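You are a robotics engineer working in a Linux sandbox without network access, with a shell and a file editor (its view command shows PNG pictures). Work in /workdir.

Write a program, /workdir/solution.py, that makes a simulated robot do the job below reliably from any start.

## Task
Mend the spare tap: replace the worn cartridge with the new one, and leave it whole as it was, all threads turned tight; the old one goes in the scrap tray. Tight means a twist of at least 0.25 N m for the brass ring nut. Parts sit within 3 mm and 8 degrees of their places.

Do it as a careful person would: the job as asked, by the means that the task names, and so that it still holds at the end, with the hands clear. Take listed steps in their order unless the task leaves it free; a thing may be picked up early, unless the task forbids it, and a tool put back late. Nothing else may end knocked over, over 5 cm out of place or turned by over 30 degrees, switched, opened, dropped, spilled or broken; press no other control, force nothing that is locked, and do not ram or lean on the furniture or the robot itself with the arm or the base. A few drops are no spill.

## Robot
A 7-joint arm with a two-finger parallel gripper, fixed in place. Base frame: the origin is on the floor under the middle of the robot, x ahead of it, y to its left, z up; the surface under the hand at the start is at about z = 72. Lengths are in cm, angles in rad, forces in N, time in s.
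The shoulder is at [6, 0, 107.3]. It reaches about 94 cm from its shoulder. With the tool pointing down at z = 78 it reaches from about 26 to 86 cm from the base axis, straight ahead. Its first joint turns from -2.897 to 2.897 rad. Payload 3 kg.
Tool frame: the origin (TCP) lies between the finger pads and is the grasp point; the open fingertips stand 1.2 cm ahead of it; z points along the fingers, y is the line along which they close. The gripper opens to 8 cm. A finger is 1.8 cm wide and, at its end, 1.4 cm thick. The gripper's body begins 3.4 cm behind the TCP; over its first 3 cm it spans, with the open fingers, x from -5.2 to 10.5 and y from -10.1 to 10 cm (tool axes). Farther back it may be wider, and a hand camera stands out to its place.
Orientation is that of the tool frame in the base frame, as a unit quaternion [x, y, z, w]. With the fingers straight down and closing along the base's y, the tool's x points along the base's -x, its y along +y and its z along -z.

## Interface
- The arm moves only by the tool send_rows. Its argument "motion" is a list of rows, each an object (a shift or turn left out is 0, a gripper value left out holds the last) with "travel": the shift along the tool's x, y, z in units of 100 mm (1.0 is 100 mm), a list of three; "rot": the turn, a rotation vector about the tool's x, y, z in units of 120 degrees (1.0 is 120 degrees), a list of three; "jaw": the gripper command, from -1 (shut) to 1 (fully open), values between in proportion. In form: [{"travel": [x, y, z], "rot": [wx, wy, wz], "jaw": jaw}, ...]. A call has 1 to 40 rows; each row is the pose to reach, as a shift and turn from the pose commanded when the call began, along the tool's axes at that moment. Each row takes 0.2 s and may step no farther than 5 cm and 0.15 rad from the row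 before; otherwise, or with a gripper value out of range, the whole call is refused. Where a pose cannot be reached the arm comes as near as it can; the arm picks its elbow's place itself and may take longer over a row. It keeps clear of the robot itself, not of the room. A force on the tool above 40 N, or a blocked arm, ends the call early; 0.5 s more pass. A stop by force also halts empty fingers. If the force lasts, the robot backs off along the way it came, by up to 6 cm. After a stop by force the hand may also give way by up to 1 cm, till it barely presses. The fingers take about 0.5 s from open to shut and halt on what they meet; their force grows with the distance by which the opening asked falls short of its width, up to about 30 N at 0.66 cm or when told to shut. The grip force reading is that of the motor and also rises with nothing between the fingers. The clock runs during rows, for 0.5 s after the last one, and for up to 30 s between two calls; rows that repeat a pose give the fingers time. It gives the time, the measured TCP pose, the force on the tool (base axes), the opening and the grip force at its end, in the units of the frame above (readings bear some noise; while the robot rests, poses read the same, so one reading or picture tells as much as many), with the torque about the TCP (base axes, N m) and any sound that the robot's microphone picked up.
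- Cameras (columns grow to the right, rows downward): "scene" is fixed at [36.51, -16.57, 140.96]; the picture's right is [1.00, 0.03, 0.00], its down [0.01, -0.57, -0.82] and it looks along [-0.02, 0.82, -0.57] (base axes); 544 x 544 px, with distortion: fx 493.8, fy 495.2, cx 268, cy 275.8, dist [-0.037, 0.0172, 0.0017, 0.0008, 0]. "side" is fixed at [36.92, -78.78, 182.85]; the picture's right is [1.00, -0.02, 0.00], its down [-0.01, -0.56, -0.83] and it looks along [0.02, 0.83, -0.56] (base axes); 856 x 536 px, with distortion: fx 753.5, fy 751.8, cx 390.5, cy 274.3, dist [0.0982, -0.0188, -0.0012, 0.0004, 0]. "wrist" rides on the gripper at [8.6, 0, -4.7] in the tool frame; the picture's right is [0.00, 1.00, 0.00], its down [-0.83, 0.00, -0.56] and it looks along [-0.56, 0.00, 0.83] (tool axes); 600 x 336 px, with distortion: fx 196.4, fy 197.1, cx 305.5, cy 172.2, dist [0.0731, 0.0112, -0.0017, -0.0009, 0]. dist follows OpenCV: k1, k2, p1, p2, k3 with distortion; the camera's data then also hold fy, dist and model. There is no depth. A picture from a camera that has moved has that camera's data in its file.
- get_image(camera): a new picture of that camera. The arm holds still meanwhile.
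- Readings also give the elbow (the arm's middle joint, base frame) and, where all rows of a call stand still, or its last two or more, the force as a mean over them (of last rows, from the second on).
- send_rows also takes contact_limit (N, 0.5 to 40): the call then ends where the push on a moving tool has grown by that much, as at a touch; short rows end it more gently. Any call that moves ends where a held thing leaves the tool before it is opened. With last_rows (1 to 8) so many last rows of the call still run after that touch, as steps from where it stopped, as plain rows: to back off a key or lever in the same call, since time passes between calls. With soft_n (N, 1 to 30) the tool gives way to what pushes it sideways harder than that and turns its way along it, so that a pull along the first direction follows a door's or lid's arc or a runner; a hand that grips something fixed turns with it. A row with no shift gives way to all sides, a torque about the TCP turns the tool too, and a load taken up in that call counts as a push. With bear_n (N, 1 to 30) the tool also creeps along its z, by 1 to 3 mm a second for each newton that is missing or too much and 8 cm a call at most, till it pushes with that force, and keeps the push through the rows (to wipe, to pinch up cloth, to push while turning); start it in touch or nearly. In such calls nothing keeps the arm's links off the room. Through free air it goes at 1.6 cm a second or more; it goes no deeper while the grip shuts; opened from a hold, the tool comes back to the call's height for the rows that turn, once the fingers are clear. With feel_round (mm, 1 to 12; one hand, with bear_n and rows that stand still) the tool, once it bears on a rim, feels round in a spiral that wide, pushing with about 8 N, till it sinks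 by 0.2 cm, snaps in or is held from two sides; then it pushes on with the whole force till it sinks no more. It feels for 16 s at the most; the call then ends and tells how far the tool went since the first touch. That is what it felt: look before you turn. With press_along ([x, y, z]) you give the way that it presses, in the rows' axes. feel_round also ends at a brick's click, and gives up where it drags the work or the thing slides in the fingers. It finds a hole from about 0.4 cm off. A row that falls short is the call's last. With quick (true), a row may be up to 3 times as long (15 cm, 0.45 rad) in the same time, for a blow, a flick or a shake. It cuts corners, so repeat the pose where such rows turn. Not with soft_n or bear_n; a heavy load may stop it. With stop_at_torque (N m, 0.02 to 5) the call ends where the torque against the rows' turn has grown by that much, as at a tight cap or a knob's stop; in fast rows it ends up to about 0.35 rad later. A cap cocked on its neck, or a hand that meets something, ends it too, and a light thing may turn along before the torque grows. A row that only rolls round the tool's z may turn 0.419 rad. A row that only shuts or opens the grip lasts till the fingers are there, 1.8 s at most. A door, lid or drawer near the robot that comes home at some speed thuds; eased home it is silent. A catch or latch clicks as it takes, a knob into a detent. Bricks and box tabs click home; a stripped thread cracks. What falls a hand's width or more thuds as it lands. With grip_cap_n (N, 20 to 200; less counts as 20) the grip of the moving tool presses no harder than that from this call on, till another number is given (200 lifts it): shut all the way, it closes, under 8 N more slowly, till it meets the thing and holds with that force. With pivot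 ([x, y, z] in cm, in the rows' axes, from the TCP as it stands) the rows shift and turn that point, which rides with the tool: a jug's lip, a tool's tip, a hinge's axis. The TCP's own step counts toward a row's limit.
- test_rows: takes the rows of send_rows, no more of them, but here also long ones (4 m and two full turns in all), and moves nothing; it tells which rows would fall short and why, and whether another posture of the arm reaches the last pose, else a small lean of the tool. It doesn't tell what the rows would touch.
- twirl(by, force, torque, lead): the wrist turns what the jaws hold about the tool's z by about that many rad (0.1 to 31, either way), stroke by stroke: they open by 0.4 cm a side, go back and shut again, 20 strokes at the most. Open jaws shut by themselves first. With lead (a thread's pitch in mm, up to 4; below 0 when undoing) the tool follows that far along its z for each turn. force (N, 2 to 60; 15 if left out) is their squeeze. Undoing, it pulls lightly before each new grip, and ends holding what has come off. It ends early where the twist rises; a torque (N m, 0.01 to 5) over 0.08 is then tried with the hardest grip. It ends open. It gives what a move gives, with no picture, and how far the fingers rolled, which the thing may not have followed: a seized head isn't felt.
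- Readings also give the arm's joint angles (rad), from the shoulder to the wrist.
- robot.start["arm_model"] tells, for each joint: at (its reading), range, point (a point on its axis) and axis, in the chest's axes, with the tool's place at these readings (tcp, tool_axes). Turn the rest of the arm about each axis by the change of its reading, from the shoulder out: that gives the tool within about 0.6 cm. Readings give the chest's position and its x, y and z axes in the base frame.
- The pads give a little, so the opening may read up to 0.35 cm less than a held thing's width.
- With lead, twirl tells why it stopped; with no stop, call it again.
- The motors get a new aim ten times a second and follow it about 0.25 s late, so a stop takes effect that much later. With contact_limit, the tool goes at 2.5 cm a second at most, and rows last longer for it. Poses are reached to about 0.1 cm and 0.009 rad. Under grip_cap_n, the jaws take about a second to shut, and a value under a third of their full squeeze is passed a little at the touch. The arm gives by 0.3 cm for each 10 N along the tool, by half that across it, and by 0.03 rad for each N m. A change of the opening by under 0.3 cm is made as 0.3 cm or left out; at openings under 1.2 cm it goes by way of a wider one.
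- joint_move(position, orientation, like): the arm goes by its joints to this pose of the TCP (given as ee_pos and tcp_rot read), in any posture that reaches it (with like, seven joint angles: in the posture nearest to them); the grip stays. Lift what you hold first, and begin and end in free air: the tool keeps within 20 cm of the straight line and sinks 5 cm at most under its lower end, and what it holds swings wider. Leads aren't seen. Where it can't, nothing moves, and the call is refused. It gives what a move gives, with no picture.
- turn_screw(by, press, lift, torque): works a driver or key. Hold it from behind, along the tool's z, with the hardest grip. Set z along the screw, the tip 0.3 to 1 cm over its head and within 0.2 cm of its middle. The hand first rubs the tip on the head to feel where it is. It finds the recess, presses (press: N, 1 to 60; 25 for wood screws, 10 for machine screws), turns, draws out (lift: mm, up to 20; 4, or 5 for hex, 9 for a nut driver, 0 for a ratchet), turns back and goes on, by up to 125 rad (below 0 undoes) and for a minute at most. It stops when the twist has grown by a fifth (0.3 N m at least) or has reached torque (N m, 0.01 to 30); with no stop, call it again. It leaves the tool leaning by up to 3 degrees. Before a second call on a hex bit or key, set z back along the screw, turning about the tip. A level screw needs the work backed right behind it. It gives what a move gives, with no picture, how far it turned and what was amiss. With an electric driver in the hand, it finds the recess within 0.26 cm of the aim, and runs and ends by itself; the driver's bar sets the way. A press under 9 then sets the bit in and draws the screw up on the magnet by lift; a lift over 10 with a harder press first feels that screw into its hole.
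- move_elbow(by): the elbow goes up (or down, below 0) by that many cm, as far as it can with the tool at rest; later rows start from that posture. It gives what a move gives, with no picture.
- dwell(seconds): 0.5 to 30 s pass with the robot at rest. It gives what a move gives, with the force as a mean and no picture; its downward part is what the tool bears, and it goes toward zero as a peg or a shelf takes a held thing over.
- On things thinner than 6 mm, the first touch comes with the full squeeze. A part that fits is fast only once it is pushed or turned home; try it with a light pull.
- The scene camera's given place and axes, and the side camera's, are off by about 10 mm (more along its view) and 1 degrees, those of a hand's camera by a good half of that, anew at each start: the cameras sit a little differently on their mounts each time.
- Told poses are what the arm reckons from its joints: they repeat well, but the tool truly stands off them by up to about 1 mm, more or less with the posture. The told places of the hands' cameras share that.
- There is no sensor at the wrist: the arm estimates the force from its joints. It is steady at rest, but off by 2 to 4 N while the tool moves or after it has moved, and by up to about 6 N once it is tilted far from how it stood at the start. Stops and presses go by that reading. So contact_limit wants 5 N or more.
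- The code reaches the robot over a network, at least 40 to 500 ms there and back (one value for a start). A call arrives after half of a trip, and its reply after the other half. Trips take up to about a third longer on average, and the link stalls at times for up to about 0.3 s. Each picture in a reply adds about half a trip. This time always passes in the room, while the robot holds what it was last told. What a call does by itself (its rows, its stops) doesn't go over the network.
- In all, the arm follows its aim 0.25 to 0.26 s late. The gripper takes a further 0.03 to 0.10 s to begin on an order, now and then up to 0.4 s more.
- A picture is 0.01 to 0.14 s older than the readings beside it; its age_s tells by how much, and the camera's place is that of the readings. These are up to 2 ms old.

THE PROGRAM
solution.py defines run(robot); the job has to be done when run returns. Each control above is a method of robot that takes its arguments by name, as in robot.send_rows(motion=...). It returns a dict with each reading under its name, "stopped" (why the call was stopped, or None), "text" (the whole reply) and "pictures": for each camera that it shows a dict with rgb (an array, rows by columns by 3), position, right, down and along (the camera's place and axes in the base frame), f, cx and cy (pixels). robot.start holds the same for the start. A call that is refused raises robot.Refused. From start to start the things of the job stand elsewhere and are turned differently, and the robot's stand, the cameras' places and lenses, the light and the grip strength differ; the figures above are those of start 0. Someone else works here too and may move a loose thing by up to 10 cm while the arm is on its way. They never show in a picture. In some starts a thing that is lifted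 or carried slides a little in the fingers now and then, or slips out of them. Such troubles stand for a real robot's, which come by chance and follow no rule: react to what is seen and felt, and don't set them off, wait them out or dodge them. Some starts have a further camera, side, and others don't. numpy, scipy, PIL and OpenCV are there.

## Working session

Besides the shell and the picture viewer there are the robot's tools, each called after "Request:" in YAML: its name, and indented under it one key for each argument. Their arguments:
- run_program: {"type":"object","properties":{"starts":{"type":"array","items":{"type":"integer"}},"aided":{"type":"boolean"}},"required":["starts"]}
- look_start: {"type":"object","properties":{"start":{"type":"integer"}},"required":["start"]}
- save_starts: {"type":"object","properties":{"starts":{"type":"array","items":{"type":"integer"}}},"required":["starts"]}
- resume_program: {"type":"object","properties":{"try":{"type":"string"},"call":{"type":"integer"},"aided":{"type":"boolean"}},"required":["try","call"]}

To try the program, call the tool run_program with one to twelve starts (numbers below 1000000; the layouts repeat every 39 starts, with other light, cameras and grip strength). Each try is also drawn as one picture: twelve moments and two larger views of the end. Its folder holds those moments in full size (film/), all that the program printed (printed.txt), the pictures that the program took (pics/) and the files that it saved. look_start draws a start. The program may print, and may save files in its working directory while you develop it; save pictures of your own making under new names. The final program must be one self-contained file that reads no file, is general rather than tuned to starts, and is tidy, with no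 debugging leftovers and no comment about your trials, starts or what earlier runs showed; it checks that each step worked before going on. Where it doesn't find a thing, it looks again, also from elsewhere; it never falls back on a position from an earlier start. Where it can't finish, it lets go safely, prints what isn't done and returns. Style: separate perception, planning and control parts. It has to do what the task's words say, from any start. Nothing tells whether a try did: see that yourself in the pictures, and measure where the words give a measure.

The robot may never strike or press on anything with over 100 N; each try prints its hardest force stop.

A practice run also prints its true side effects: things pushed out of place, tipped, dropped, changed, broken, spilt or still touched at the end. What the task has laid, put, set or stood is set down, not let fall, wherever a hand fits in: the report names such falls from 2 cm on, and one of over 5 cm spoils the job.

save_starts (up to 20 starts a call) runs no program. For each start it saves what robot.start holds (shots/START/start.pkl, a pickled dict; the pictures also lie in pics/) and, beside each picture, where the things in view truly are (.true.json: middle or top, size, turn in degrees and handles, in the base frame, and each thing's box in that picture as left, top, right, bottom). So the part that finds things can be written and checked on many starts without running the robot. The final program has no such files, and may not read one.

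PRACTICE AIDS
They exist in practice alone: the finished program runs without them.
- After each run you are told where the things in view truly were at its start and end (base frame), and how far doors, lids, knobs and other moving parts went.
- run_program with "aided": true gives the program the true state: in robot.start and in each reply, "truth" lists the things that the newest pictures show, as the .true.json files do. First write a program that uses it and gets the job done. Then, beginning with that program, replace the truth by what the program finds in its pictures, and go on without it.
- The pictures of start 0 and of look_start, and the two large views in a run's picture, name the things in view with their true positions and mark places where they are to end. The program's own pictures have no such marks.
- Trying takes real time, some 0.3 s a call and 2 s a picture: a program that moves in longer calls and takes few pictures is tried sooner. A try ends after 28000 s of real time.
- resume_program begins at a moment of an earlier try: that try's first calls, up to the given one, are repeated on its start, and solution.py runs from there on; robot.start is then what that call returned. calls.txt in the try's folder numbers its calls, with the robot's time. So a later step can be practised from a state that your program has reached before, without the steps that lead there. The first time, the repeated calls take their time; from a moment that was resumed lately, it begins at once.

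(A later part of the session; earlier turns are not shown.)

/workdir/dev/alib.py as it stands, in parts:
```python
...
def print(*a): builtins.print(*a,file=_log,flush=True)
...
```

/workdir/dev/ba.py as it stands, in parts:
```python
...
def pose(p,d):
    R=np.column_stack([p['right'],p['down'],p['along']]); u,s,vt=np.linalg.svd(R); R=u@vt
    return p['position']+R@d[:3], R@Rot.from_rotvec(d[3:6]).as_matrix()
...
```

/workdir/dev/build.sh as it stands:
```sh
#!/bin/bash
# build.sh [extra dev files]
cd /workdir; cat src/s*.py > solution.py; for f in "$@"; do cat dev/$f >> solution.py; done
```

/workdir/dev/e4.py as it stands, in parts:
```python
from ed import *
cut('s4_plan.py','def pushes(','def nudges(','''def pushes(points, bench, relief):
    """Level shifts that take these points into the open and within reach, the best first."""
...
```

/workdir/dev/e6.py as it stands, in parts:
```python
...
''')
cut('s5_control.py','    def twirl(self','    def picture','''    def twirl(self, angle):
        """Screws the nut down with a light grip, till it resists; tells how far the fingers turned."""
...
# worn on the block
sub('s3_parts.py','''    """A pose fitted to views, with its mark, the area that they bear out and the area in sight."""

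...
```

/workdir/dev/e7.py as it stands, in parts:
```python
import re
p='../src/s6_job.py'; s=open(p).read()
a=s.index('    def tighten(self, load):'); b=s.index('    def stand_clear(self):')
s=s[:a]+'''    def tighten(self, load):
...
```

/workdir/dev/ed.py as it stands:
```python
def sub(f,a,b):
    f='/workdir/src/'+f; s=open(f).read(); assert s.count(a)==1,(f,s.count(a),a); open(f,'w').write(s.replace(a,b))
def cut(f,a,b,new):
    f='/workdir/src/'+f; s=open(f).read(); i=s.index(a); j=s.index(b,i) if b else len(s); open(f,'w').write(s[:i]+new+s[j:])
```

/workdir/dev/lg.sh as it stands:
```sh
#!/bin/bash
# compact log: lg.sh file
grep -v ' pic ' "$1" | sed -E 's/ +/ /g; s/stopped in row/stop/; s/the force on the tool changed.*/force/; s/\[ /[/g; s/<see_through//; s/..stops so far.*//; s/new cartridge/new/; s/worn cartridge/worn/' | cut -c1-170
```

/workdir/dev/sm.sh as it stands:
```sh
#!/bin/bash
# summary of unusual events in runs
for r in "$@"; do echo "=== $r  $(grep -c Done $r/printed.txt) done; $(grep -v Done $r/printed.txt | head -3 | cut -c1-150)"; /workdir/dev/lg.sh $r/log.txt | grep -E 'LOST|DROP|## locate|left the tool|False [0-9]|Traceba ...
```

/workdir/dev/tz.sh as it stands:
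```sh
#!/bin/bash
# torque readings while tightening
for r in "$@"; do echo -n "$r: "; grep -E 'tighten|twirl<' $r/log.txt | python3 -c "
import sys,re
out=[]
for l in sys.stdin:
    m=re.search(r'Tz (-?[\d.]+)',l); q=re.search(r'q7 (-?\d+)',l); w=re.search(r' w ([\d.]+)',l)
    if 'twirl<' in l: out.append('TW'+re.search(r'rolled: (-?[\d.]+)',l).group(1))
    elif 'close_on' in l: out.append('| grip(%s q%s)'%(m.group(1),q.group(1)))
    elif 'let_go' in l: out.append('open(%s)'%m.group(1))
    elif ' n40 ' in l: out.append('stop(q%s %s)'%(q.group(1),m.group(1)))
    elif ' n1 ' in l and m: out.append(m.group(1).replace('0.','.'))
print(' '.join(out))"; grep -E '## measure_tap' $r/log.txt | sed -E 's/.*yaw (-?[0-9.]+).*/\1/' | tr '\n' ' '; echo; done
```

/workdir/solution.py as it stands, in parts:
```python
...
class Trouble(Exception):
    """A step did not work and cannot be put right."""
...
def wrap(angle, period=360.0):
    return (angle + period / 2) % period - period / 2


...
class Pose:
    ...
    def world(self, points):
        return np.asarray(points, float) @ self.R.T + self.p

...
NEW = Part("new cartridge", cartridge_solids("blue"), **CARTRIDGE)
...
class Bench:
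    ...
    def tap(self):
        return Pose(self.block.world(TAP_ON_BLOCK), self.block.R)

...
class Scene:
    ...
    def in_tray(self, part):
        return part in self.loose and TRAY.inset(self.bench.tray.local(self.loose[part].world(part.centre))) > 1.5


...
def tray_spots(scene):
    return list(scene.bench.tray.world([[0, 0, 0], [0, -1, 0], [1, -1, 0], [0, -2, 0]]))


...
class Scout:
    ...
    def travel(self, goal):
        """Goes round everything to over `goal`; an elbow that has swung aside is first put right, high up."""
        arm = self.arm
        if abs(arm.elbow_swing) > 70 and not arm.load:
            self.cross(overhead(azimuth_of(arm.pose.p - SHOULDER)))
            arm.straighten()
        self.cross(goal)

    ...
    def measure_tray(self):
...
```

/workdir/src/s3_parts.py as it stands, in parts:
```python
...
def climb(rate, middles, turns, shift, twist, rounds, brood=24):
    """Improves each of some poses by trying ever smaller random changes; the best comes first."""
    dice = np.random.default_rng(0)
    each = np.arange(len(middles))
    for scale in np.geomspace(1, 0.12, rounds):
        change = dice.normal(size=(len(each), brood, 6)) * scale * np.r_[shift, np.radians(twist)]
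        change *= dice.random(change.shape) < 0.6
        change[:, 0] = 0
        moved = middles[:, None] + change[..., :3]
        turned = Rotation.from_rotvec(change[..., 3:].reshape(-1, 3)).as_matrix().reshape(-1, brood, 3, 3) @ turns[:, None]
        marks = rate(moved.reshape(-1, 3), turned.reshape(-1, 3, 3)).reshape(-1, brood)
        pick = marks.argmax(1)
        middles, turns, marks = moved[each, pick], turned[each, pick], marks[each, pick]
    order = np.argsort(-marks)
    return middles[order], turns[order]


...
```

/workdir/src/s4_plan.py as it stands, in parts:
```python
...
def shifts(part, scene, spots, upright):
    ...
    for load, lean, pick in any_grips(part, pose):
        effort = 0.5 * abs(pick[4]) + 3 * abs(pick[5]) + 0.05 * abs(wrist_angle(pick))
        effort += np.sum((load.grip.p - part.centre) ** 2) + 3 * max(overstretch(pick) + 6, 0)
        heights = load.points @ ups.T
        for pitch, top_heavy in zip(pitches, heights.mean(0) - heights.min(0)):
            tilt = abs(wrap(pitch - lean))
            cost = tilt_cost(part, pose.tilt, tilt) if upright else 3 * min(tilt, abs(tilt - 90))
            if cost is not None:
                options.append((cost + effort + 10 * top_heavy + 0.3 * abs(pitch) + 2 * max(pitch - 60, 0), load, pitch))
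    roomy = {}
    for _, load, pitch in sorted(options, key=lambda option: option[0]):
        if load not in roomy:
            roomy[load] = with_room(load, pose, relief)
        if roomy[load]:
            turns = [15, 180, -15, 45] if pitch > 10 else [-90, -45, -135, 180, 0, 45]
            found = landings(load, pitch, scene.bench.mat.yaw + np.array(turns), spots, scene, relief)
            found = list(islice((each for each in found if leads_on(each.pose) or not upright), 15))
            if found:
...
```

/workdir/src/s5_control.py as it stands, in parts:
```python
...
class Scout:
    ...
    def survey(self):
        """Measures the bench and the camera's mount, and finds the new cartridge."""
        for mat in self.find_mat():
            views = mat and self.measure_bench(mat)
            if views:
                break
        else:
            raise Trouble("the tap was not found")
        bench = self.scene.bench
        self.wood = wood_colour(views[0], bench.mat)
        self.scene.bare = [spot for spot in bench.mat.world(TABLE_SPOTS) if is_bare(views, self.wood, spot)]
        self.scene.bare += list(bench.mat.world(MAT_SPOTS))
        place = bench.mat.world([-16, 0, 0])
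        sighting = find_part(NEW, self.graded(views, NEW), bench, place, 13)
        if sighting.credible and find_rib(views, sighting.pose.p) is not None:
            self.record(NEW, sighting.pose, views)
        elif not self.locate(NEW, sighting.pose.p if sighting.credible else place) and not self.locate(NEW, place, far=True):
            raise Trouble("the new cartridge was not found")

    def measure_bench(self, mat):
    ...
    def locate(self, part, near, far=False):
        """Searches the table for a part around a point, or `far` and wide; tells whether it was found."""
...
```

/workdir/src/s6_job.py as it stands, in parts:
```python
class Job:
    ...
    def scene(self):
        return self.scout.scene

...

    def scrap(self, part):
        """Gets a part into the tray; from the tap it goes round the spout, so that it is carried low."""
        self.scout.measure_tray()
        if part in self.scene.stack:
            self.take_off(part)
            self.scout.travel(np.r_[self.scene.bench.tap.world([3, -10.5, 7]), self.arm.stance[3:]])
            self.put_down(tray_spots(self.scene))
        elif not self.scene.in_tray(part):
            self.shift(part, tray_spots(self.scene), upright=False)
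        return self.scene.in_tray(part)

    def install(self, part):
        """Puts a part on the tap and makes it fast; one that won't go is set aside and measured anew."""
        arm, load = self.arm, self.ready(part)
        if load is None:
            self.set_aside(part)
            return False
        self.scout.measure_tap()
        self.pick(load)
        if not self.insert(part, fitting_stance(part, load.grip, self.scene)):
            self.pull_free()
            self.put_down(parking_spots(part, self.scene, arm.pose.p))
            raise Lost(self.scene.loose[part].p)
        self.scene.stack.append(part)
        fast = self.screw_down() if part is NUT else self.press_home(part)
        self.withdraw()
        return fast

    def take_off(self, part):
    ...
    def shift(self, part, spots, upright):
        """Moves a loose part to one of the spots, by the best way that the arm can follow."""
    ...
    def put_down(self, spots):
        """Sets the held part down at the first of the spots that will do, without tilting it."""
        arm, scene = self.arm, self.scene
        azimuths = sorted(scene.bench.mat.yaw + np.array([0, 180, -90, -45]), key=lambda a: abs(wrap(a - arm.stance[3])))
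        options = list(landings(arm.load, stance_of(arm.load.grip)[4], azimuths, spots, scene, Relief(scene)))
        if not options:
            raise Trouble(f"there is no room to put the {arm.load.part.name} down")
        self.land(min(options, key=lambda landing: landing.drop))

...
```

View /workdir/runs/037_start75/film.png

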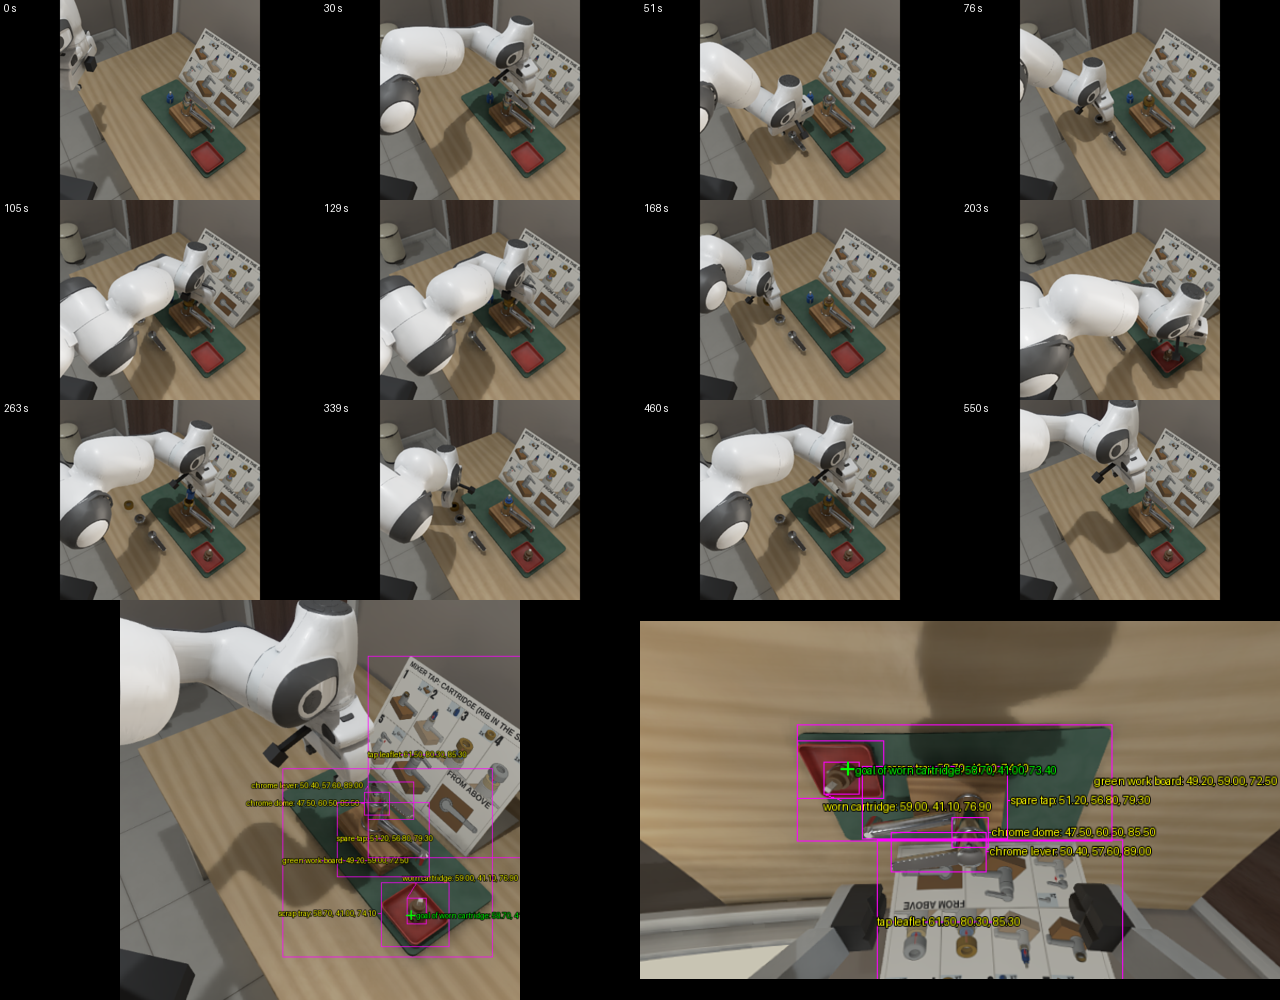

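```bash
cd /workdir/dev && cat > e8.py <<'EOF'
from ed import *
sub('s3_parts.py','''        turned = Rotation.from_rotvec(change[..., 3:].reshape(-1, 3)).as_matrix().reshape(-1, brood, 3, 3) @ turns[:, None]
''','''        twists = Rotation.from_rotvec(change[..., 3:].reshape(-1, 3)).as_matrix()
        turned = twists.reshape(-1, brood, 3, 3) @ turns[:, None]
''')
sub('s4_plan.py','''                options.append((cost + effort + 10 * top_heavy + 0.3 * abs(pitch) + 2 * max(pitch - 60, 0), load, pitch))
''','''                cost += effort + 10 * top_heavy + 0.3 * abs(pitch) + 2 * max(pitch - 60, 0)
                options.append((cost, load, pitch))
''')
sub('s5_control.py','''        elif not self.locate(NEW, sighting.pose.p if sighting.credible else place) and not self.locate(NEW, place, far=True):
            raise Trouble("the new cartridge was not found")
''','''        elif not (self.locate(NEW, sighting.pose.p if sighting.credible else place)
                  or self.locate(NEW, place, far=True)):
            raise Trouble("the new cartridge was not found")
''')
sub('s6_job.py','''        azimuths = sorted(scene.bench.mat.yaw + np.array([0, 180, -90, -45]), key=lambda a: abs(wrap(a - arm.stance[3])))
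''','''        azimuths = scene.bench.mat.yaw + np.array([0, 180, -90, -45])
        azimuths = azimuths[np.argsort(np.abs(wrap(azimuths - arm.stance[3])))]
''')
EOF
python e8.py && cd .. && dev/build.sh proxy.py && python -c "import ast;ast.parse(open('solution.py').read())"
```

```text
(no output)
```

Request:
run_program:
  starts: [77,78,79,80,81,82,83,84]
  aided: true

```text
start 77: the program ran to its end; ended at 505 s after 250 calls; force stops 0; side effects: none; picture: runs/038_start77/film.png
truly, at the start (base frame, cm): new cartridge middle [35.5, 71.8, 76.5], turned -82.0 degrees; chrome dome middle [47.7, 60.5, 85.5], turned -45.0 degrees; chrome lever middle [50.6, 57.6, 89.0], turned -45.0 degrees; scrap tray top [58.7, 41.0, 73.4], turned -45.0 degrees; scrap tray middle [58.7, 41.0, 74.1], turned -45.0 degrees; spare tap middle [51.4, 56.7, 79.3], turned -45.0 degrees
truly, at the end (base frame, cm): new cartridge middle [47.7, 60.5, 85.7], turned -45.0 degrees; chrome dome middle [47.7, 60.5, 85.5], turned -52.0 degrees; chrome lever middle [50.6, 57.7, 89.0], turned -45.0 degrees; worn cartridge middle [59.0, 41.2, 76.9], turned 1.0 degrees; scrap tray top [58.7, 41.0, 73.4], turned -45.0 degrees; spare tap middle [51.4, 56.8, 79.3], turned -45.0 degrees; green work board middle [49.2, 59.1, 72.5], turned -45.0 degrees; scrap tray middle [58.7, 41.0, 74.1], turned -45.0 degrees
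Done: take off the lever
Done: take off the dome
Done: take off the ring nut
Done: put the worn cartridge in the scrap tray
Done: fit the new cartridge
Done: fit the ring nut
Done: fit the dome
Done: fit the lever

start 78: the program ran to its end; ended at 447 s after 203 calls; force stops 0; side effects: none; picture: runs/038_start78/film.png
truly, at the start (base frame, cm): new cartridge middle [27.2, 68.1, 76.5], turned -5.0 degrees; chrome dome middle [40.7, 60.5, 85.5], turned -45.0 degrees; chrome lever middle [43.5, 57.6, 89.0], turned -45.0 degrees; scrap tray top [51.6, 41.0, 73.4], turned -45.0 degrees
truly, at the end (base frame, cm): new cartridge middle [40.6, 60.3, 85.7], turned -45.0 degrees; chrome dome middle [40.6, 60.4, 85.5], turned -45.0 degrees; chrome lever middle [43.5, 57.6, 89.0], turned -45.0 degrees; worn cartridge middle [51.6, 40.8, 76.9], turned 0.0 degrees; scrap tray top [51.6, 41.0, 73.4], turned -45.0 degrees; spare tap middle [44.3, 56.7, 79.3], turned -45.0 degrees; green work board middle [42.1, 59.0, 72.5], turned -45.0 degrees; scrap tray middle [51.6, 41.0, 74.1], turned -45.0 degrees
Done: take off the lever
Done: take off the dome
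Done: take off the ring nut
Done: put the worn cartridge in the scrap tray
Done: fit the new cartridge
Done: fit the ring nut
Done: fit the dome
Done: fit the lever

start 79: the program ran to its end; ended at 490 s after 225 calls; force stops 0; side effects: none; picture: runs/038_start79/film.png
truly, at the start (base frame, cm): new cartridge middle [41.3, 69.7, 76.5], turned 123.0 degrees; chrome dome middle [51.3, 64.0, 85.5], turned -45.0 degrees; chrome lever middle [54.1, 61.1, 89.0], turned -45.0 degrees; scrap tray top [62.2, 44.5, 73.4], turned -45.0 degrees; spare tap middle [55.0, 60.3, 79.3], turned -45.0 degrees
truly, at the end (base frame, cm): new cartridge middle [51.1, 63.9, 85.7], turned -46.0 degrees; chrome dome middle [51.1, 64.0, 85.5], turned -45.0 degrees; chrome lever middle [54.0, 61.1, 89.0], turned -46.0 degrees; worn cartridge middle [62.3, 44.7, 76.9], turned 0.0 degrees; scrap tray top [62.2, 44.5, 73.4], turned -45.0 degrees; spare tap middle [54.8, 60.3, 79.3], turned -45.0 degrees; green work board middle [52.7, 62.6, 72.5], turned -45.0 degrees; scrap tray middle [62.2, 44.5, 74.1], turned -45.0 degrees
Done: take off the lever
Done: take off the dome
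Done: take off the ring nut
Done: put the worn cartridge in the scrap tray
Done: fit the new cartridge
Done: fit the ring nut
Done: fit the dome
Done: fit the lever

start 80: the program ran to its end; ended at 425 s after 198 calls; force stops 0; side effects: none; picture: runs/038_start80/film.png
truly, at the start (base frame, cm): new cartridge middle [41.0, 66.1, 76.5], turned -88.0 degrees; chrome dome middle [51.3, 56.9, 85.5], turned -45.0 degrees; chrome lever middle [54.1, 54.0, 89.0], turned -45.0 degrees; scrap tray top [62.2, 37.5, 73.4], turned -45.0 degrees
truly, at the end (base frame, cm): new cartridge middle [51.2, 57.0, 85.7], turned -44.0 degrees; chrome dome middle [51.3, 57.0, 85.5], turned -45.0 degrees; chrome lever middle [54.1, 54.1, 89.0], turned -45.0 degrees; worn cartridge middle [62.4, 37.6, 76.9], turned 0.0 degrees; scrap tray top [62.2, 37.5, 73.4], turned -45.0 degrees; spare tap middle [55.0, 53.3, 79.3], turned -45.0 degrees; green work board middle [52.7, 55.5, 72.5], turned -45.0 degrees; scrap tray middle [62.2, 37.5, 74.1], turned -45.0 degrees
Done: take off the lever
Done: take off the dome
Done: take off the ring nut
Done: put the worn cartridge in the scrap tray
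Done: fit the new cartridge
Done: fit the ring nut
Done: fit the dome
Done: fit the lever

start 81: the program ran to its end; ended at 597 s after 253 calls; force stops 0; side effects: none; picture: runs/038_start81/film.png
truly, at the start (base frame, cm): new cartridge middle [33.4, 69.2, 76.5], turned 31.0 degrees; chrome dome middle [44.2, 64.0, 85.5], turned -45.0 degrees; chrome lever middle [47.1, 61.1, 89.0], turned -45.0 degrees; scrap tray top [55.2, 44.5, 73.4], turned -45.0 degrees
truly, at the end (base frame, cm): new cartridge middle [44.1, 63.9, 85.7], turned -46.0 degrees; chrome dome middle [44.2, 64.0, 85.5], turned 173.0 degrees; chrome lever middle [47.0, 61.1, 89.0], turned -45.0 degrees; worn cartridge middle [54.7, 44.3, 76.9], turned 2.0 degrees; scrap tray top [55.1, 44.5, 73.4], turned -45.0 degrees; spare tap middle [47.9, 60.2, 79.3], turned -45.0 degrees; green work board middle [45.6, 62.6, 72.5], turned -45.0 degrees; scrap tray middle [55.1, 44.5, 74.1], turned -45.0 degrees
Done: take off the lever
Done: take off the dome
Done: take off the ring nut
Done: put the worn cartridge in the scrap tray
Done: fit the new cartridge
Done: fit the ring nut
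Done: fit the dome
Done: fit the lever

start 82: the program ran to its end; ended at 512 s after 227 calls; force stops 0; side effects: none; picture: runs/038_start82/film.png
truly, at the start (base frame, cm): new cartridge middle [36.7, 67.5, 76.5], turned -79.0 degrees; chrome dome middle [47.7, 60.5, 85.5], turned -45.0 degrees; chrome lever middle [50.6, 57.6, 89.0], turned -45.0 degrees; scrap tray top [58.7, 41.0, 73.4], turned -45.0 degrees
truly, at the end (base frame, cm): new cartridge middle [47.7, 60.5, 85.7], turned -45.0 degrees; chrome dome middle [47.8, 60.5, 85.5], turned -171.0 degrees; chrome lever middle [50.6, 57.6, 89.0], turned -46.0 degrees; worn cartridge middle [58.8, 41.1, 76.9], turned 0.0 degrees; scrap tray top [58.7, 41.0, 73.4], turned -45.0 degrees; spare tap middle [51.4, 56.7, 79.3], turned -46.0 degrees; green work board middle [49.2, 59.1, 72.5], turned -45.0 degrees; scrap tray middle [58.7, 41.0, 74.1], turned -45.0 degrees
Done: take off the lever
Done: take off the dome
Done: take off the ring nut
Done: put the worn cartridge in the scrap tray
Done: fit the new cartridge
Done: fit the ring nut
Done: fit the dome
Done: fit the lever

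start 83: the program ran to its end; ended at 487 s after 229 calls; force stops 0; side effects: none; picture: runs/038_start83/film.png
truly, at the start (base frame, cm): new cartridge middle [33.7, 68.3, 76.5], turned 116.0 degrees; chrome dome middle [44.2, 64.0, 85.5], turned -45.0 degrees; chrome lever middle [47.1, 61.1, 89.0], turned -45.0 degrees; scrap tray top [55.2, 44.5, 73.4], turned -45.0 degrees; scrap tray middle [55.2, 44.5, 74.1], turned -45.0 degrees
truly, at the end (base frame, cm): new cartridge middle [44.1, 63.9, 85.7], turned -45.0 degrees; chrome dome middle [44.1, 64.0, 85.5], turned -54.0 degrees; chrome lever middle [47.0, 61.1, 89.0], turned -45.0 degrees; worn cartridge middle [55.3, 44.5, 76.9], turned 0.0 degrees; scrap tray top [55.2, 44.6, 73.4], turned -45.0 degrees; spare tap middle [47.8, 60.3, 79.3], turned -45.0 degrees; green work board middle [45.6, 62.6, 72.5], turned -45.0 degrees; scrap tray middle [55.2, 44.6, 74.1], turned -45.0 degrees
Done: take off the lever
Done: take off the dome
Done: take off the ring nut
Done: put the worn cartridge in the scrap tray
Done: fit the new cartridge
Done: fit the ring nut
Done: fit the dome
Done: fit the lever

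start 84: the program ran to its end; ended at 430 s after 196 calls; force stops 0; side effects: none; picture: runs/038_start84/film.png
truly, at the start (base frame, cm): new cartridge middle [43.9, 69.1, 76.5], turned 64.0 degrees; chrome dome middle [54.8, 60.5, 85.5], turned -45.0 degrees; chrome lever middle [57.7, 57.6, 89.0], turned -45.0 degrees; scrap tray top [65.8, 41.0, 73.4], turned -45.0 degrees
truly, at the end (base frame, cm): new cartridge middle [54.6, 60.5, 85.7], turned -45.0 degrees; chrome dome middle [54.8, 60.6, 85.5], turned -46.0 degrees; chrome lever middle [57.6, 57.6, 89.0], turned -46.0 degrees; worn cartridge middle [65.8, 41.0, 76.9], turned 0.0 degrees; scrap tray top [65.8, 41.0, 73.4], turned -45.0 degrees; spare tap middle [58.4, 56.8, 79.3], turned -46.0 degrees; green work board middle [56.2, 59.0, 72.5], turned -45.0 degrees; scrap tray middle [65.8, 41.0, 74.1], turned -45.0 degrees
Done: take off the lever
Done: take off the dome
Done: take off the ring nut
Done: put the worn cartridge in the scrap tray
Done: fit the new cartridge
Done: fit the ring nut
Done: fit the dome
Done: fit the lever
```

```bash
cd /workdir; dev/tz.sh runs/038_start* | sed -E 's/(grip\([^)]*\)) (([-.0-9]+ ){3})(([-.0-9]+ )*)(([-.0-9]+ ){14})/\1 \2... \6/'; dev/sm.sh runs/038_start*
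```

```text
runs/038_start77: TW17.453 | grip(-0.09 q-65) -.06 .03 .04 ... .03 .15 .14 .24 .39 .33 .33 .36 .15 .13 .22 .40 .55 .77 open(0.04)
-44.8 -44.8 -44.9 -44.8 -44.8 -44.8 -44.8 -44.7 -44.7 -45.1 -45.1 
runs/038_start78: TW17.628 | grip(-0.05 q-62) -.01 -.15 -.05 ... -.07 -.11 -.16 -.03 .09 .00 .10 .13 .30 .23 .30 .39 .39 .68 open(-0.05)
-44.8 -44.8 -44.7 -44.7 -44.7 -44.8 -44.4 -44.7 -44.7 
runs/038_start79: TW17.453 | grip(0.10 q-70) .08 .06 .12 ... .09 .11 .21 .12 .10 .04 -.09 -.06 .26 .19 .09 .56 .82 1.01 open(0.02)
-44.8 -44.8 -44.7 -44.8 -44.8 -44.8 -44.7 -45.1 -45.0 
runs/038_start80: TW17.628 | grip(0.13 q-64) -.02 .04 .07 ... .00 .19 .21 .18 .10 .10 .03 .05 .14 .27 .14 .36 .69 .72 open(0.21)
-45.0 -45.0 -45.0 -44.9 -44.9 -44.8 -44.8 -45.1 -45.2 
runs/038_start81: TW17.279 | grip(0.07 q-66) .14 .17 .10 ... .00 .04 .15 .06 .00 .20 .14 .00 .24 .14 .33 .41 .61 .80 open(0.10)
-45.0 -44.9 -44.8 -44.9 -44.9 -44.9 -44.9 -44.8 -45.3 -45.4 
runs/038_start82: TW17.453 | grip(0.16 q-65) .09 .12 .10 ... .00 .06 .04 .09 .25 .31 .06 .02 .31 .06 .66 .39 .53 .29 open(0.16)
-44.7 -44.7 -44.7 -44.7 -44.7 -44.6 -44.6 -45.9 -46.0 -45.9 
runs/038_start83: TW17.453 | grip(0.05 q-65) .02 -.10 -.05 ... -.11 .04 -.01 .05 .14 .34 .14 .16 .10 -.06 .27 .50 .51 .57 open(-0.08)
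-44.9 -44.8 -44.9 -44.8 -44.8 -44.8 -44.7 -44.7 -44.9 -44.9 
runs/038_start84: TW17.453 | grip(-0.07 q-69) -.11 -.15 -.04 ... -.19 -.04 -.12 -.17 -.28 .03 -.18 -.04 .07 -.04 .19 .40 .36 .49 open(-0.02)
-44.9 -44.9 -44.8 -44.7 -44.8 -44.8 -44.8 -45.8 -45.8 
=== runs/038_start77  8 done; 
 ## locate new at [-16.6 -0.64 0.01] yaw -172 tilt 0 | err [-0.13 -0. -0.04] yaw 0 tilt 0 rib True 4.3s
 92 t200 travel<insert<install n17 [-11.02 -0.43 85.31] [201 0 0] q3 1 q7 44 F[0 -2 1] w 0.00 off[1.09 1.94 5.9 ] tilt 0 stop 6: the held thing left t
 ## locate new at [-13.25 -0.62 0.01] yaw -166 tilt 0 | err [-0.04 0.02 -0.04] yaw -0 tilt 0 rib True 4.2s
128 t268 travel<insert<install n26 [19.77 -17.64 79.41] [144 0 0] q3 -6 q7 70 F[-1 0 1] w 0.00 off[-1.81 -0.41 5.67] tilt 0 stop 5: the held thing lef
 ## locate ring nut at [21.58 -17.73 -0.99] yaw 0 tilt 0 | err [-0.02 0.1 -0.04] yaw -0 tilt 0 rib True 2.7s
=== runs/038_start78  8 done; 
=== runs/038_start79  8 done; 
 ## locate new at [-11.1 -3.02 0.01] yaw 32 tilt 0 | err [0.07 0.02 -0.04] yaw -1 tilt 0 rib True 4.1s
 ## locate new at [-14.93 -8.41 0.01] yaw -28 tilt 0 | err [0.01 0.01 -0.04] yaw 1 tilt 0 rib True 4.0s
=== runs/038_start80  8 done; 
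 ## locate new at [-13.7 -0.76 0.01] yaw 180 tilt 0 | err [-0.01 0.04 -0.04] yaw -2 tilt 0 rib True 4.2s
=== runs/038_start81  8 done; 
 31 t78 travel<land<put_down n24 [-11.11 -19.44 76.36] [225 0 0] q3 20 q7 46 F[1 0 0] w 0.83 off[-0.08 -0.93 2.51] tilt 0 stop 24: the held thing left
 ## locate dome at [-10.21 -19.48 -0.99] yaw 0 tilt 0 | err [-0.11 -0.06 0.01] yaw 0 tilt 0 rib True 4.0s
 75 t199 travel<land<put_down n15 [9.86 -8.93 86.4 ] [242 0 0] q3 13 q7 -2 F[0 -1 0] w 0.00 off[-0.28 2.73 7. ] tilt 0 stop 7: the held thing left the
 ## locate worn at [6.99 -9.5 0.01] yaw 83 tilt 0 | err [-0.12 0.29 -0.04] yaw -152 tilt 0 rib True 4.2s
112 t275 travel<insert<install n19 [-10.31 -3.44 85.58] [293 0 0] q3 27 q7 -33 F[0 -1 0] w 0.00 off[-0.8 0.34 6.18] tilt 0 stop 5: the held thing left
 ## locate new at [-11.23 -3.57 0.01] yaw -60 tilt 0 | err [-0.12 -0.05 -0.04] yaw 0 tilt 0 rib True 3.8s
=== runs/038_start82  8 done; 
 ## locate new at [-12.68 -2.7 0.01] yaw -170 tilt 0 | err [0.06 -0.06 -0.04] yaw -1 tilt 0 rib True 4.2s
 ## confirm LOST [26.18 54.35 73.3 ]
 ## locate dome at [-14.13 -29.37 -0.99] yaw 0 tilt 0 | err [0.02 -0.02 0.01] yaw 0 tilt 0 rib True 8.4s
=== runs/038_start83  8 done; 
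 ## locate new at [-10.52 -4.51 0.01] yaw 26 tilt 0 | err [0. -0.11 -0.04] yaw 0 tilt 0 rib True 3.9s
 92 t205 travel<insert<install n32 [-10.08 -4.28 85.73] [379 0 0] q3 25 q7 -120 F[0 2 1] w 0.00 off[-0.45 -0.28 6.33] tilt 0 stop 5: the held thing le
 ## locate new at [-10.43 -4.58 0.01] yaw 26 tilt 0 | err [0.01 -0.1 -0.04] yaw 0 tilt 0 rib True 3.7s
=== runs/038_start84  8 done; 
 87 t204 insert<install n3 [-0.1 0.12 88.62] [226 0 1] q3 10 q7 10 F[0 -1 1] w 0.83 off[0.02 0.01 0.02] tilt 1 stop 3: it sank and bears again, or is 
```

```bash
cd /workdir/dev && cat drop.py && cat > e9.py <<'EOF'
from ed import *
cut('s6_job.py','    def scrap(self, part):','    def install(self, part):','''    def scrap(self, part):
        """Tells whether a part lies in the tray, or else takes it there; from the tap it goes round the spout."""
        self.scout.measure_tray()
        if self.scene.in_tray(part):
            return True
        if part in self.scene.stack:
            self.take_off(part)
            self.scout.travel(np.r_[self.scene.bench.tap.world([3, -10.5, 7]), self.arm.stance[3:]])
            self.put_down(tray_spots(self.scene))
        else:
            self.shift(part, tray_spots(self.scene), upright=False)
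        return False

''')
EOF
python e9.py; cd ..; dev/build.sh; cat > dev/unused.py <<'EOF'
import ast,re,collections
src=open('/workdir/solution.py').read(); t=ast.parse(src)
used=collections.Counter()
for n in ast.walk(t):
    if isinstance(n,ast.Name) and isinstance(n.ctx,ast.Load): used[n.id]+=1
    if isinstance(n,ast.Attribute) and isinstance(n.ctx,ast.Load): used[n.attr]+=1
for n in ast.walk(t):
    if isinstance(n,(ast.FunctionDef,ast.ClassDef)) and not used[n.name] and not n.name.startswith('__'): print('def',n.name)
    if isinstance(n,ast.Name) and isinstance(n.ctx,ast.Store) and not used[n.id] and n.id!='_': print('name',n.id,n.lineno)
    if isinstance(n,ast.Attribute) and isinstance(n.ctx,ast.Store) and not used[n.attr]: print('attr',n.attr,n.lineno)
    if isinstance(n,ast.alias) and not used[n.asname or n.name]: print('import',n.name)
    if isinstance(n,ast.FunctionDef):
        loc={m.id for m in ast.walk(n) if isinstance(m,ast.Name) and isinstance(m.ctx,ast.Load)}
        for a in n.args.args:
            if a.arg not in loc and a.arg!='self': print('arg',n.name,a.arg)
        for m in ast.walk(n):
            if isinstance(m,ast.Name) and isinstance(m.ctx,ast.Store) and m.id not in loc and m.id!='_': print('local',n.name,m.id)
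L=src.split('\n')
for i,l in enumerate(L):
    if len(l)>120: print('long',i+1)
    if l.startswith(('def ','class ','@','# ---')) and i>2 and not L[i-1].startswith(('@','#')) and not (L[i-1]=='' and L[i-2]=='' and L[i-3]!=''): print('blank',i+1,l[:30])
print(len(L),'lines')
EOF
python dev/unused.py
```

```text
# ---- development: deliberate drops ----
DROP_RATE, DROP_MAX = 0.3, 3
_ga = Proxy.__getattr__
def _getattr(s, name):
    call = _ga(s, name)
    if name != 'send_rows': return call
    if 'dice' not in s.__dict__: s.dice = np.random.default_rng(int(abs(s.start['ee_pos'][0] * 1e4) + np.sum(s.start['pictures']['wrist']['rgb'][::50, ::50], dtype=int))); s.drops = 0
    def wrapped(**kw):
        rows = kw['motion']
        if s.job.arm.load and len(rows) > 12 and len(kw) == 1 and abs(rows[-1]['travel'][0]) + abs(rows[-1]['travel'][1]) > 0.3 and s.drops < DROP_MAX and s.dice.random() < DROP_RATE:
            k = int(s.dice.integers(1, len(rows))); s.drops += 1
            log('      !!!! DROP', s.job.arm.load.part.name, 'row', k, 'of', len(rows))
            call(motion=rows[:k] + [dict(rows[k], jaw=min(s.job.arm.opening + 1.0, 8) / 4 - 1)] + [rows[k]] * 4)
            return call(motion=[{'jaw': -1}] * 3)
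        return call(**kw)
    return wrapped
Proxy.__getattr__ = _getattr
def run
blank 309 # ----------------------------
1596 lines
```

```bash
cd /workdir && python - <<'EOF'
p='src/s2_see.py'; s=open(p).read(); open(p,'w').write('\n\n'+s.lstrip('\n'))
p='src/s0_head.py'; s=open(p).read(); print(repr(s[-30:]))
p='src/s1_shapes.py'; s=open(p).read(); print(repr(s[:30]), repr(s[-30:]))
EOF
dev/build.sh; python dev/unused.py; dev/build.sh proxy.py drop.py
```

```text
'int, float), turn(UP, yaw))\n\n\n'
'# ----------------------------' '2.0 * LEAFLET[:, 1], 28), UP)\n'
def run
1598 lines
```

Request:
run_program:
  starts: [60,63,85,86,87,88,89,90,91,92]
  aided: true

```text
start 60: the program ran to its end; ended at 954 s after 435 calls; force stops 0; side effects: none; picture: runs/039_start60/film.png
truly, at the start (base frame, cm): new cartridge middle [28.9, 68.5, 76.5], turned -67.0 degrees; chrome dome middle [40.7, 60.5, 85.5], turned -45.0 degrees; chrome lever middle [43.5, 57.6, 89.0], turned -45.0 degrees; scrap tray top [51.6, 41.0, 73.4], turned -45.0 degrees
truly, at the end (base frame, cm): new cartridge middle [40.5, 60.4, 85.7], turned -46.0 degrees; brass ring nut middle [40.6, 60.5, 85.2], turned 123.0 degrees; chrome dome middle [20.1, 52.0, 73.3], turned 41.0 degrees; chrome lever middle [29.6, 43.8, 74.2], turned -45.0 degrees; worn cartridge middle [51.5, 41.0, 76.9], turned 0.0 degrees; scrap tray top [51.6, 41.0, 73.4], turned -45.0 degrees; spare tap middle [44.3, 56.7, 79.3], turned -45.0 degrees; green work board middle [42.1, 59.0, 72.5], turned -45.0 degrees; scrap tray middle [51.6, 41.0, 74.1], turned -45.0 degrees
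Done: take off the lever
Done: take off the dome
Done: take off the ring nut
Done: put the worn cartridge in the scrap tray
Done: fit the new cartridge
Done: fit the ring nut
Stopped: the dome would not go where it should. Not done: fit the dome; fit the lever

start 63: the program ran to its end; ended at 694 s after 313 calls; force stops 0; side effects: none; picture: runs/039_start63/film.png
truly, at the start (base frame, cm): new cartridge middle [45.2, 60.1, 76.5], turned -9.0 degrees; chrome dome middle [54.8, 53.4, 85.5], turned -45.0 degrees; chrome lever middle [57.7, 50.5, 89.0], turned -45.0 degrees; scrap tray top [65.8, 33.9, 73.4], turned -45.0 degrees; scrap tray middle [65.8, 33.9, 74.1], turned -45.0 degrees
truly, at the end (base frame, cm): new cartridge middle [54.7, 53.4, 85.7], turned -45.0 degrees; chrome dome middle [54.7, 53.4, 85.5], turned -79.0 degrees; chrome lever middle [57.6, 50.6, 89.0], turned -44.0 degrees; worn cartridge middle [67.0, 32.9, 75.1], turned 1.0 degrees; scrap tray top [65.8, 33.9, 73.4], turned -45.0 degrees; spare tap middle [58.4, 49.7, 79.3], turned -45.0 degrees; green work board middle [56.2, 52.0, 72.5], turned -45.0 degrees; scrap tray middle [65.8, 33.9, 74.1], turned -45.0 degrees
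Done: take off the lever
Done: take off the dome
Done: take off the ring nut
Done: put the worn cartridge in the scrap tray
Done: fit the new cartridge
Done: fit the ring nut
Done: fit the dome
Done: fit the lever

start 85: the program ran to its end; ended at 625 s after 285 calls; force stops 0; side effects: none; picture: runs/039_start85/film.png
truly, at the start (base frame, cm): new cartridge middle [38.8, 58.7, 76.5], turned 113.0 degrees; chrome dome middle [51.3, 49.9, 85.5], turned -45.0 degrees; chrome lever middle [54.1, 47.0, 89.0], turned -45.0 degrees; scrap tray top [62.2, 30.4, 73.4], turned -45.0 degrees
truly, at the end (base frame, cm): new cartridge middle [51.2, 49.8, 85.7], turned -46.0 degrees; chrome dome middle [51.2, 49.9, 85.5], turned -172.0 degrees; chrome lever middle [54.1, 47.0, 89.0], turned -45.0 degrees; worn cartridge middle [63.0, 28.8, 75.1], turned -4.0 degrees; scrap tray top [62.2, 30.4, 73.4], turned -45.0 degrees; spare tap middle [54.9, 46.2, 79.3], turned -45.0 degrees; green work board middle [52.7, 48.4, 72.5], turned -45.0 degrees; scrap tray middle [62.2, 30.4, 74.1], turned -45.0 degrees
Done: take off the lever
Done: take off the dome
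Done: take off the ring nut
Done: put the worn cartridge in the scrap tray
Done: fit the new cartridge
Done: fit the ring nut
Done: fit the dome
Done: fit the lever

start 86: the program ran to its end; ended at 684 s after 295 calls; force stops 0; side effects: none; picture: runs/039_start86/film.png
truly, at the start (base frame, cm): new cartridge middle [34.3, 54.0, 76.5], turned -5.0 degrees; chrome dome middle [47.7, 46.3, 85.5], turned -45.0 degrees; chrome lever middle [50.6, 43.4, 89.0], turned -45.0 degrees; scrap tray top [58.7, 26.9, 73.4], turned -45.0 degrees
truly, at the end (base frame, cm): new cartridge middle [47.5, 46.2, 85.7], turned -45.0 degrees; chrome dome middle [47.6, 46.3, 85.5], turned -81.0 degrees; chrome lever middle [50.5, 43.5, 89.0], turned -45.0 degrees; worn cartridge middle [58.7, 26.8, 76.9], turned 28.0 degrees; scrap tray top [58.7, 26.9, 73.4], turned -45.0 degrees; spare tap middle [51.4, 42.7, 79.3], turned -45.0 degrees; green work board middle [49.2, 44.9, 72.5], turned -45.0 degrees; scrap tray middle [58.7, 26.9, 74.1], turned -45.0 degrees
Done: take off the lever
Done: take off the dome
Done: take off the ring nut
Done: put the worn cartridge in the scrap tray
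Done: fit the new cartridge
Done: fit the ring nut
Done: fit the dome
Done: fit the lever

start 87: the program ran to its end; ended at 1050 s after 478 calls; force stops 0; side effects: none; picture: runs/039_start87/film.png
truly, at the start (base frame, cm): new cartridge middle [28.7, 63.0, 76.5], turned -17.0 degrees; chrome dome middle [40.7, 53.4, 85.5], turned -45.0 degrees; chrome lever middle [43.5, 50.5, 89.0], turned -45.0 degrees; scrap tray top [51.6, 33.9, 73.4], turned -45.0 degrees
truly, at the end (base frame, cm): new cartridge middle [40.5, 53.4, 85.7], turned -45.0 degrees; chrome dome middle [40.6, 53.4, 85.5], turned -46.0 degrees; chrome lever middle [43.5, 50.6, 89.0], turned -44.0 degrees; worn cartridge middle [51.8, 34.1, 76.9], turned 0.0 degrees; scrap tray top [51.6, 33.9, 73.4], turned -45.0 degrees; spare tap middle [44.3, 49.7, 79.3], turned -45.0 degrees; green work board middle [42.1, 52.0, 72.5], turned -45.0 degrees; scrap tray middle [51.6, 33.9, 74.1], turned -45.0 degrees
Done: take off the lever
Done: take off the dome
Done: take off the ring nut
Done: put the worn cartridge in the scrap tray
Done: fit the new cartridge
Done: fit the ring nut
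Done: fit the dome
Done: fit the lever

start 88: the program ran to its end; ended at 398 s after 142 calls; force stops 0; side effects: none; picture: runs/039_start88/film.png
truly, at the start (base frame, cm): new cartridge middle [44.9, 64.6, 76.5], turned -5.0 degrees; chrome dome middle [58.3, 56.9, 85.5], turned -45.0 degrees; chrome lever middle [61.2, 54.0, 89.0], turned -45.0 degrees; scrap tray top [69.3, 37.5, 73.4], turned -45.0 degrees
truly, at the end (base frame, cm): new cartridge middle [44.9, 64.6, 76.5], turned -5.0 degrees; brass ring nut middle [52.0, 48.2, 74.0], turned -90.0 degrees; chrome dome middle [48.4, 44.1, 73.3], turned -45.0 degrees; chrome lever middle [47.5, 52.2, 75.2], turned -60.0 degrees; worn cartridge middle [58.2, 56.8, 85.7], turned -45.0 degrees; scrap tray top [69.3, 37.5, 73.4], turned -45.0 degrees; spare tap middle [62.0, 53.2, 79.3], turned -45.0 degrees; green work board middle [59.7, 55.5, 72.5], turned -45.0 degrees; scrap tray middle [69.3, 37.5, 74.1], turned -45.0 degrees
Done: take off the lever
Done: take off the dome
Stopped: the ring nut lies where the hand can't take it. Not done: take off the ring nut; put the worn cartridge in the scrap tray; fit the new cartridge; fit the ring nut; fit the dome; fit the lever

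start 89: the program ran to its end; ended at 489 s after 206 calls; force stops 0; side effects: none; picture: runs/039_start89/film.png
truly, at the start (base frame, cm): new cartridge middle [32.5, 72.8, 76.5], turned 130.0 degrees; chrome dome middle [44.2, 64.0, 85.5], turned -45.0 degrees; chrome lever middle [47.1, 61.1, 89.0], turned -45.0 degrees; scrap tray top [55.2, 44.5, 73.4], turned -45.0 degrees
truly, at the end (base frame, cm): new cartridge middle [44.2, 64.0, 85.7], turned -45.0 degrees; brass ring nut middle [40.5, 53.4, 74.5], turned -162.0 degrees; chrome dome middle [22.7, 57.9, 73.3], turned -45.0 degrees; chrome lever middle [34.3, 51.5, 73.5], turned 26.0 degrees; worn cartridge middle [56.6, 45.3, 75.2], turned 0.0 degrees; scrap tray top [55.5, 44.0, 73.4], turned -40.0 degrees; spare tap middle [47.9, 60.3, 79.3], turned -45.0 degrees; green work board middle [45.6, 62.6, 72.5], turned -45.0 degrees; scrap tray middle [55.5, 44.0, 74.1], turned -40.0 degrees
Done: take off the lever
Done: take off the dome
Done: take off the ring nut
Done: put the worn cartridge in the scrap tray
Done: fit the new cartridge
Stopped: the ring nut lies where the hand can't take it. Not done: fit the ring nut; fit the dome; fit the lever

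start 90: the program ran to its end; ended at 644 s after 282 calls; force stops 1, the hardest at 40 N; side effects: none; picture: runs/039_start90/film.png
truly, at the start (base frame, cm): new cartridge middle [26.0, 72.7, 76.5], turned -3.0 degrees; chrome dome middle [40.7, 60.5, 85.5], turned -45.0 degrees; chrome lever middle [43.5, 57.6, 89.0], turned -45.0 degrees; scrap tray top [51.6, 41.0, 73.4], turned -45.0 degrees; spare tap middle [44.4, 56.7, 79.3], turned -45.0 degrees; green work board middle [42.1, 59.0, 72.5], turned -45.0 degrees
truly, at the end (base frame, cm): new cartridge middle [40.6, 60.4, 85.7], turned -45.0 degrees; chrome dome middle [40.6, 60.5, 85.5], turned -180.0 degrees; chrome lever middle [43.5, 57.6, 89.0], turned -45.0 degrees; worn cartridge middle [51.6, 41.1, 76.9], turned 0.0 degrees; scrap tray top [51.6, 41.0, 73.4], turned -45.0 degrees; spare tap middle [44.3, 56.8, 79.3], turned -45.0 degrees; green work board middle [42.1, 59.1, 72.5], turned -45.0 degrees; scrap tray middle [51.6, 41.0, 74.1], turned -45.0 degrees
Done: take off the lever
Done: take off the dome
Done: take off the ring nut
Done: put the worn cartridge in the scrap tray
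Done: fit the new cartridge
Done: fit the ring nut
Done: fit the dome
Done: fit the lever

start 91: the program ran to its end; ended at 722 s after 329 calls; force stops 0; side effects: none; picture: runs/039_start91/film.png
truly, at the start (base frame, cm): new cartridge middle [38.1, 67.2, 76.5], turned 118.0 degrees; chrome dome middle [51.3, 56.9, 85.5], turned -45.0 degrees; chrome lever middle [54.1, 54.0, 89.0], turned -45.0 degrees; scrap tray top [62.2, 37.5, 73.4], turned -45.0 degrees
truly, at the end (base frame, cm): new cartridge middle [51.2, 56.9, 85.7], turned -45.0 degrees; chrome dome middle [51.2, 57.0, 85.5], turned 149.0 degrees; chrome lever middle [54.2, 54.2, 89.0], turned -44.0 degrees; worn cartridge middle [62.3, 37.4, 76.9], turned -5.0 degrees; scrap tray top [62.3, 37.5, 73.4], turned -45.0 degrees; spare tap middle [54.9, 53.3, 79.3], turned -45.0 degrees; green work board middle [52.7, 55.5, 72.5], turned -45.0 degrees; scrap tray middle [62.3, 37.5, 74.1], turned -45.0 degrees
Done: take off the lever
Done: take off the dome
Done: take off the ring nut
Done: put the worn cartridge in the scrap tray
Done: fit the new cartridge
Done: fit the ring nut
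Done: fit the dome
Done: fit the lever

start 92: the program ran to its end; ended at 902 s after 430 calls; force stops 0; side effects: none; picture: runs/039_start92/film.png
truly, at the start (base frame, cm): new cartridge middle [25.8, 78.6, 76.5], turned -149.0 degrees; chrome dome middle [40.7, 67.5, 85.5], turned -45.0 degrees; chrome lever middle [43.5, 64.7, 89.0], turned -45.0 degrees; scrap tray top [51.6, 48.1, 73.4], turned -45.0 degrees
truly, at the end (base frame, cm): new cartridge middle [40.4, 67.4, 85.7], turned -44.0 degrees; chrome dome middle [40.4, 67.5, 85.5], turned -43.0 degrees; chrome lever middle [43.3, 64.6, 89.0], turned -44.0 degrees; worn cartridge middle [51.6, 48.0, 76.9], turned 0.0 degrees; scrap tray top [51.6, 48.1, 73.4], turned -45.0 degrees; spare tap middle [44.2, 63.8, 79.3], turned -44.0 degrees; green work board middle [42.1, 66.1, 72.5], turned -45.0 degrees; scrap tray middle [51.6, 48.1, 74.1], turned -45.0 degrees
Done: take off the lever
Done: take off the dome
Done: take off the ring nut
Done: put the worn cartridge in the scrap tray
Done: fit the new cartridge
Done: fit the ring nut
Done: fit the dome
Done: fit the lever
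```

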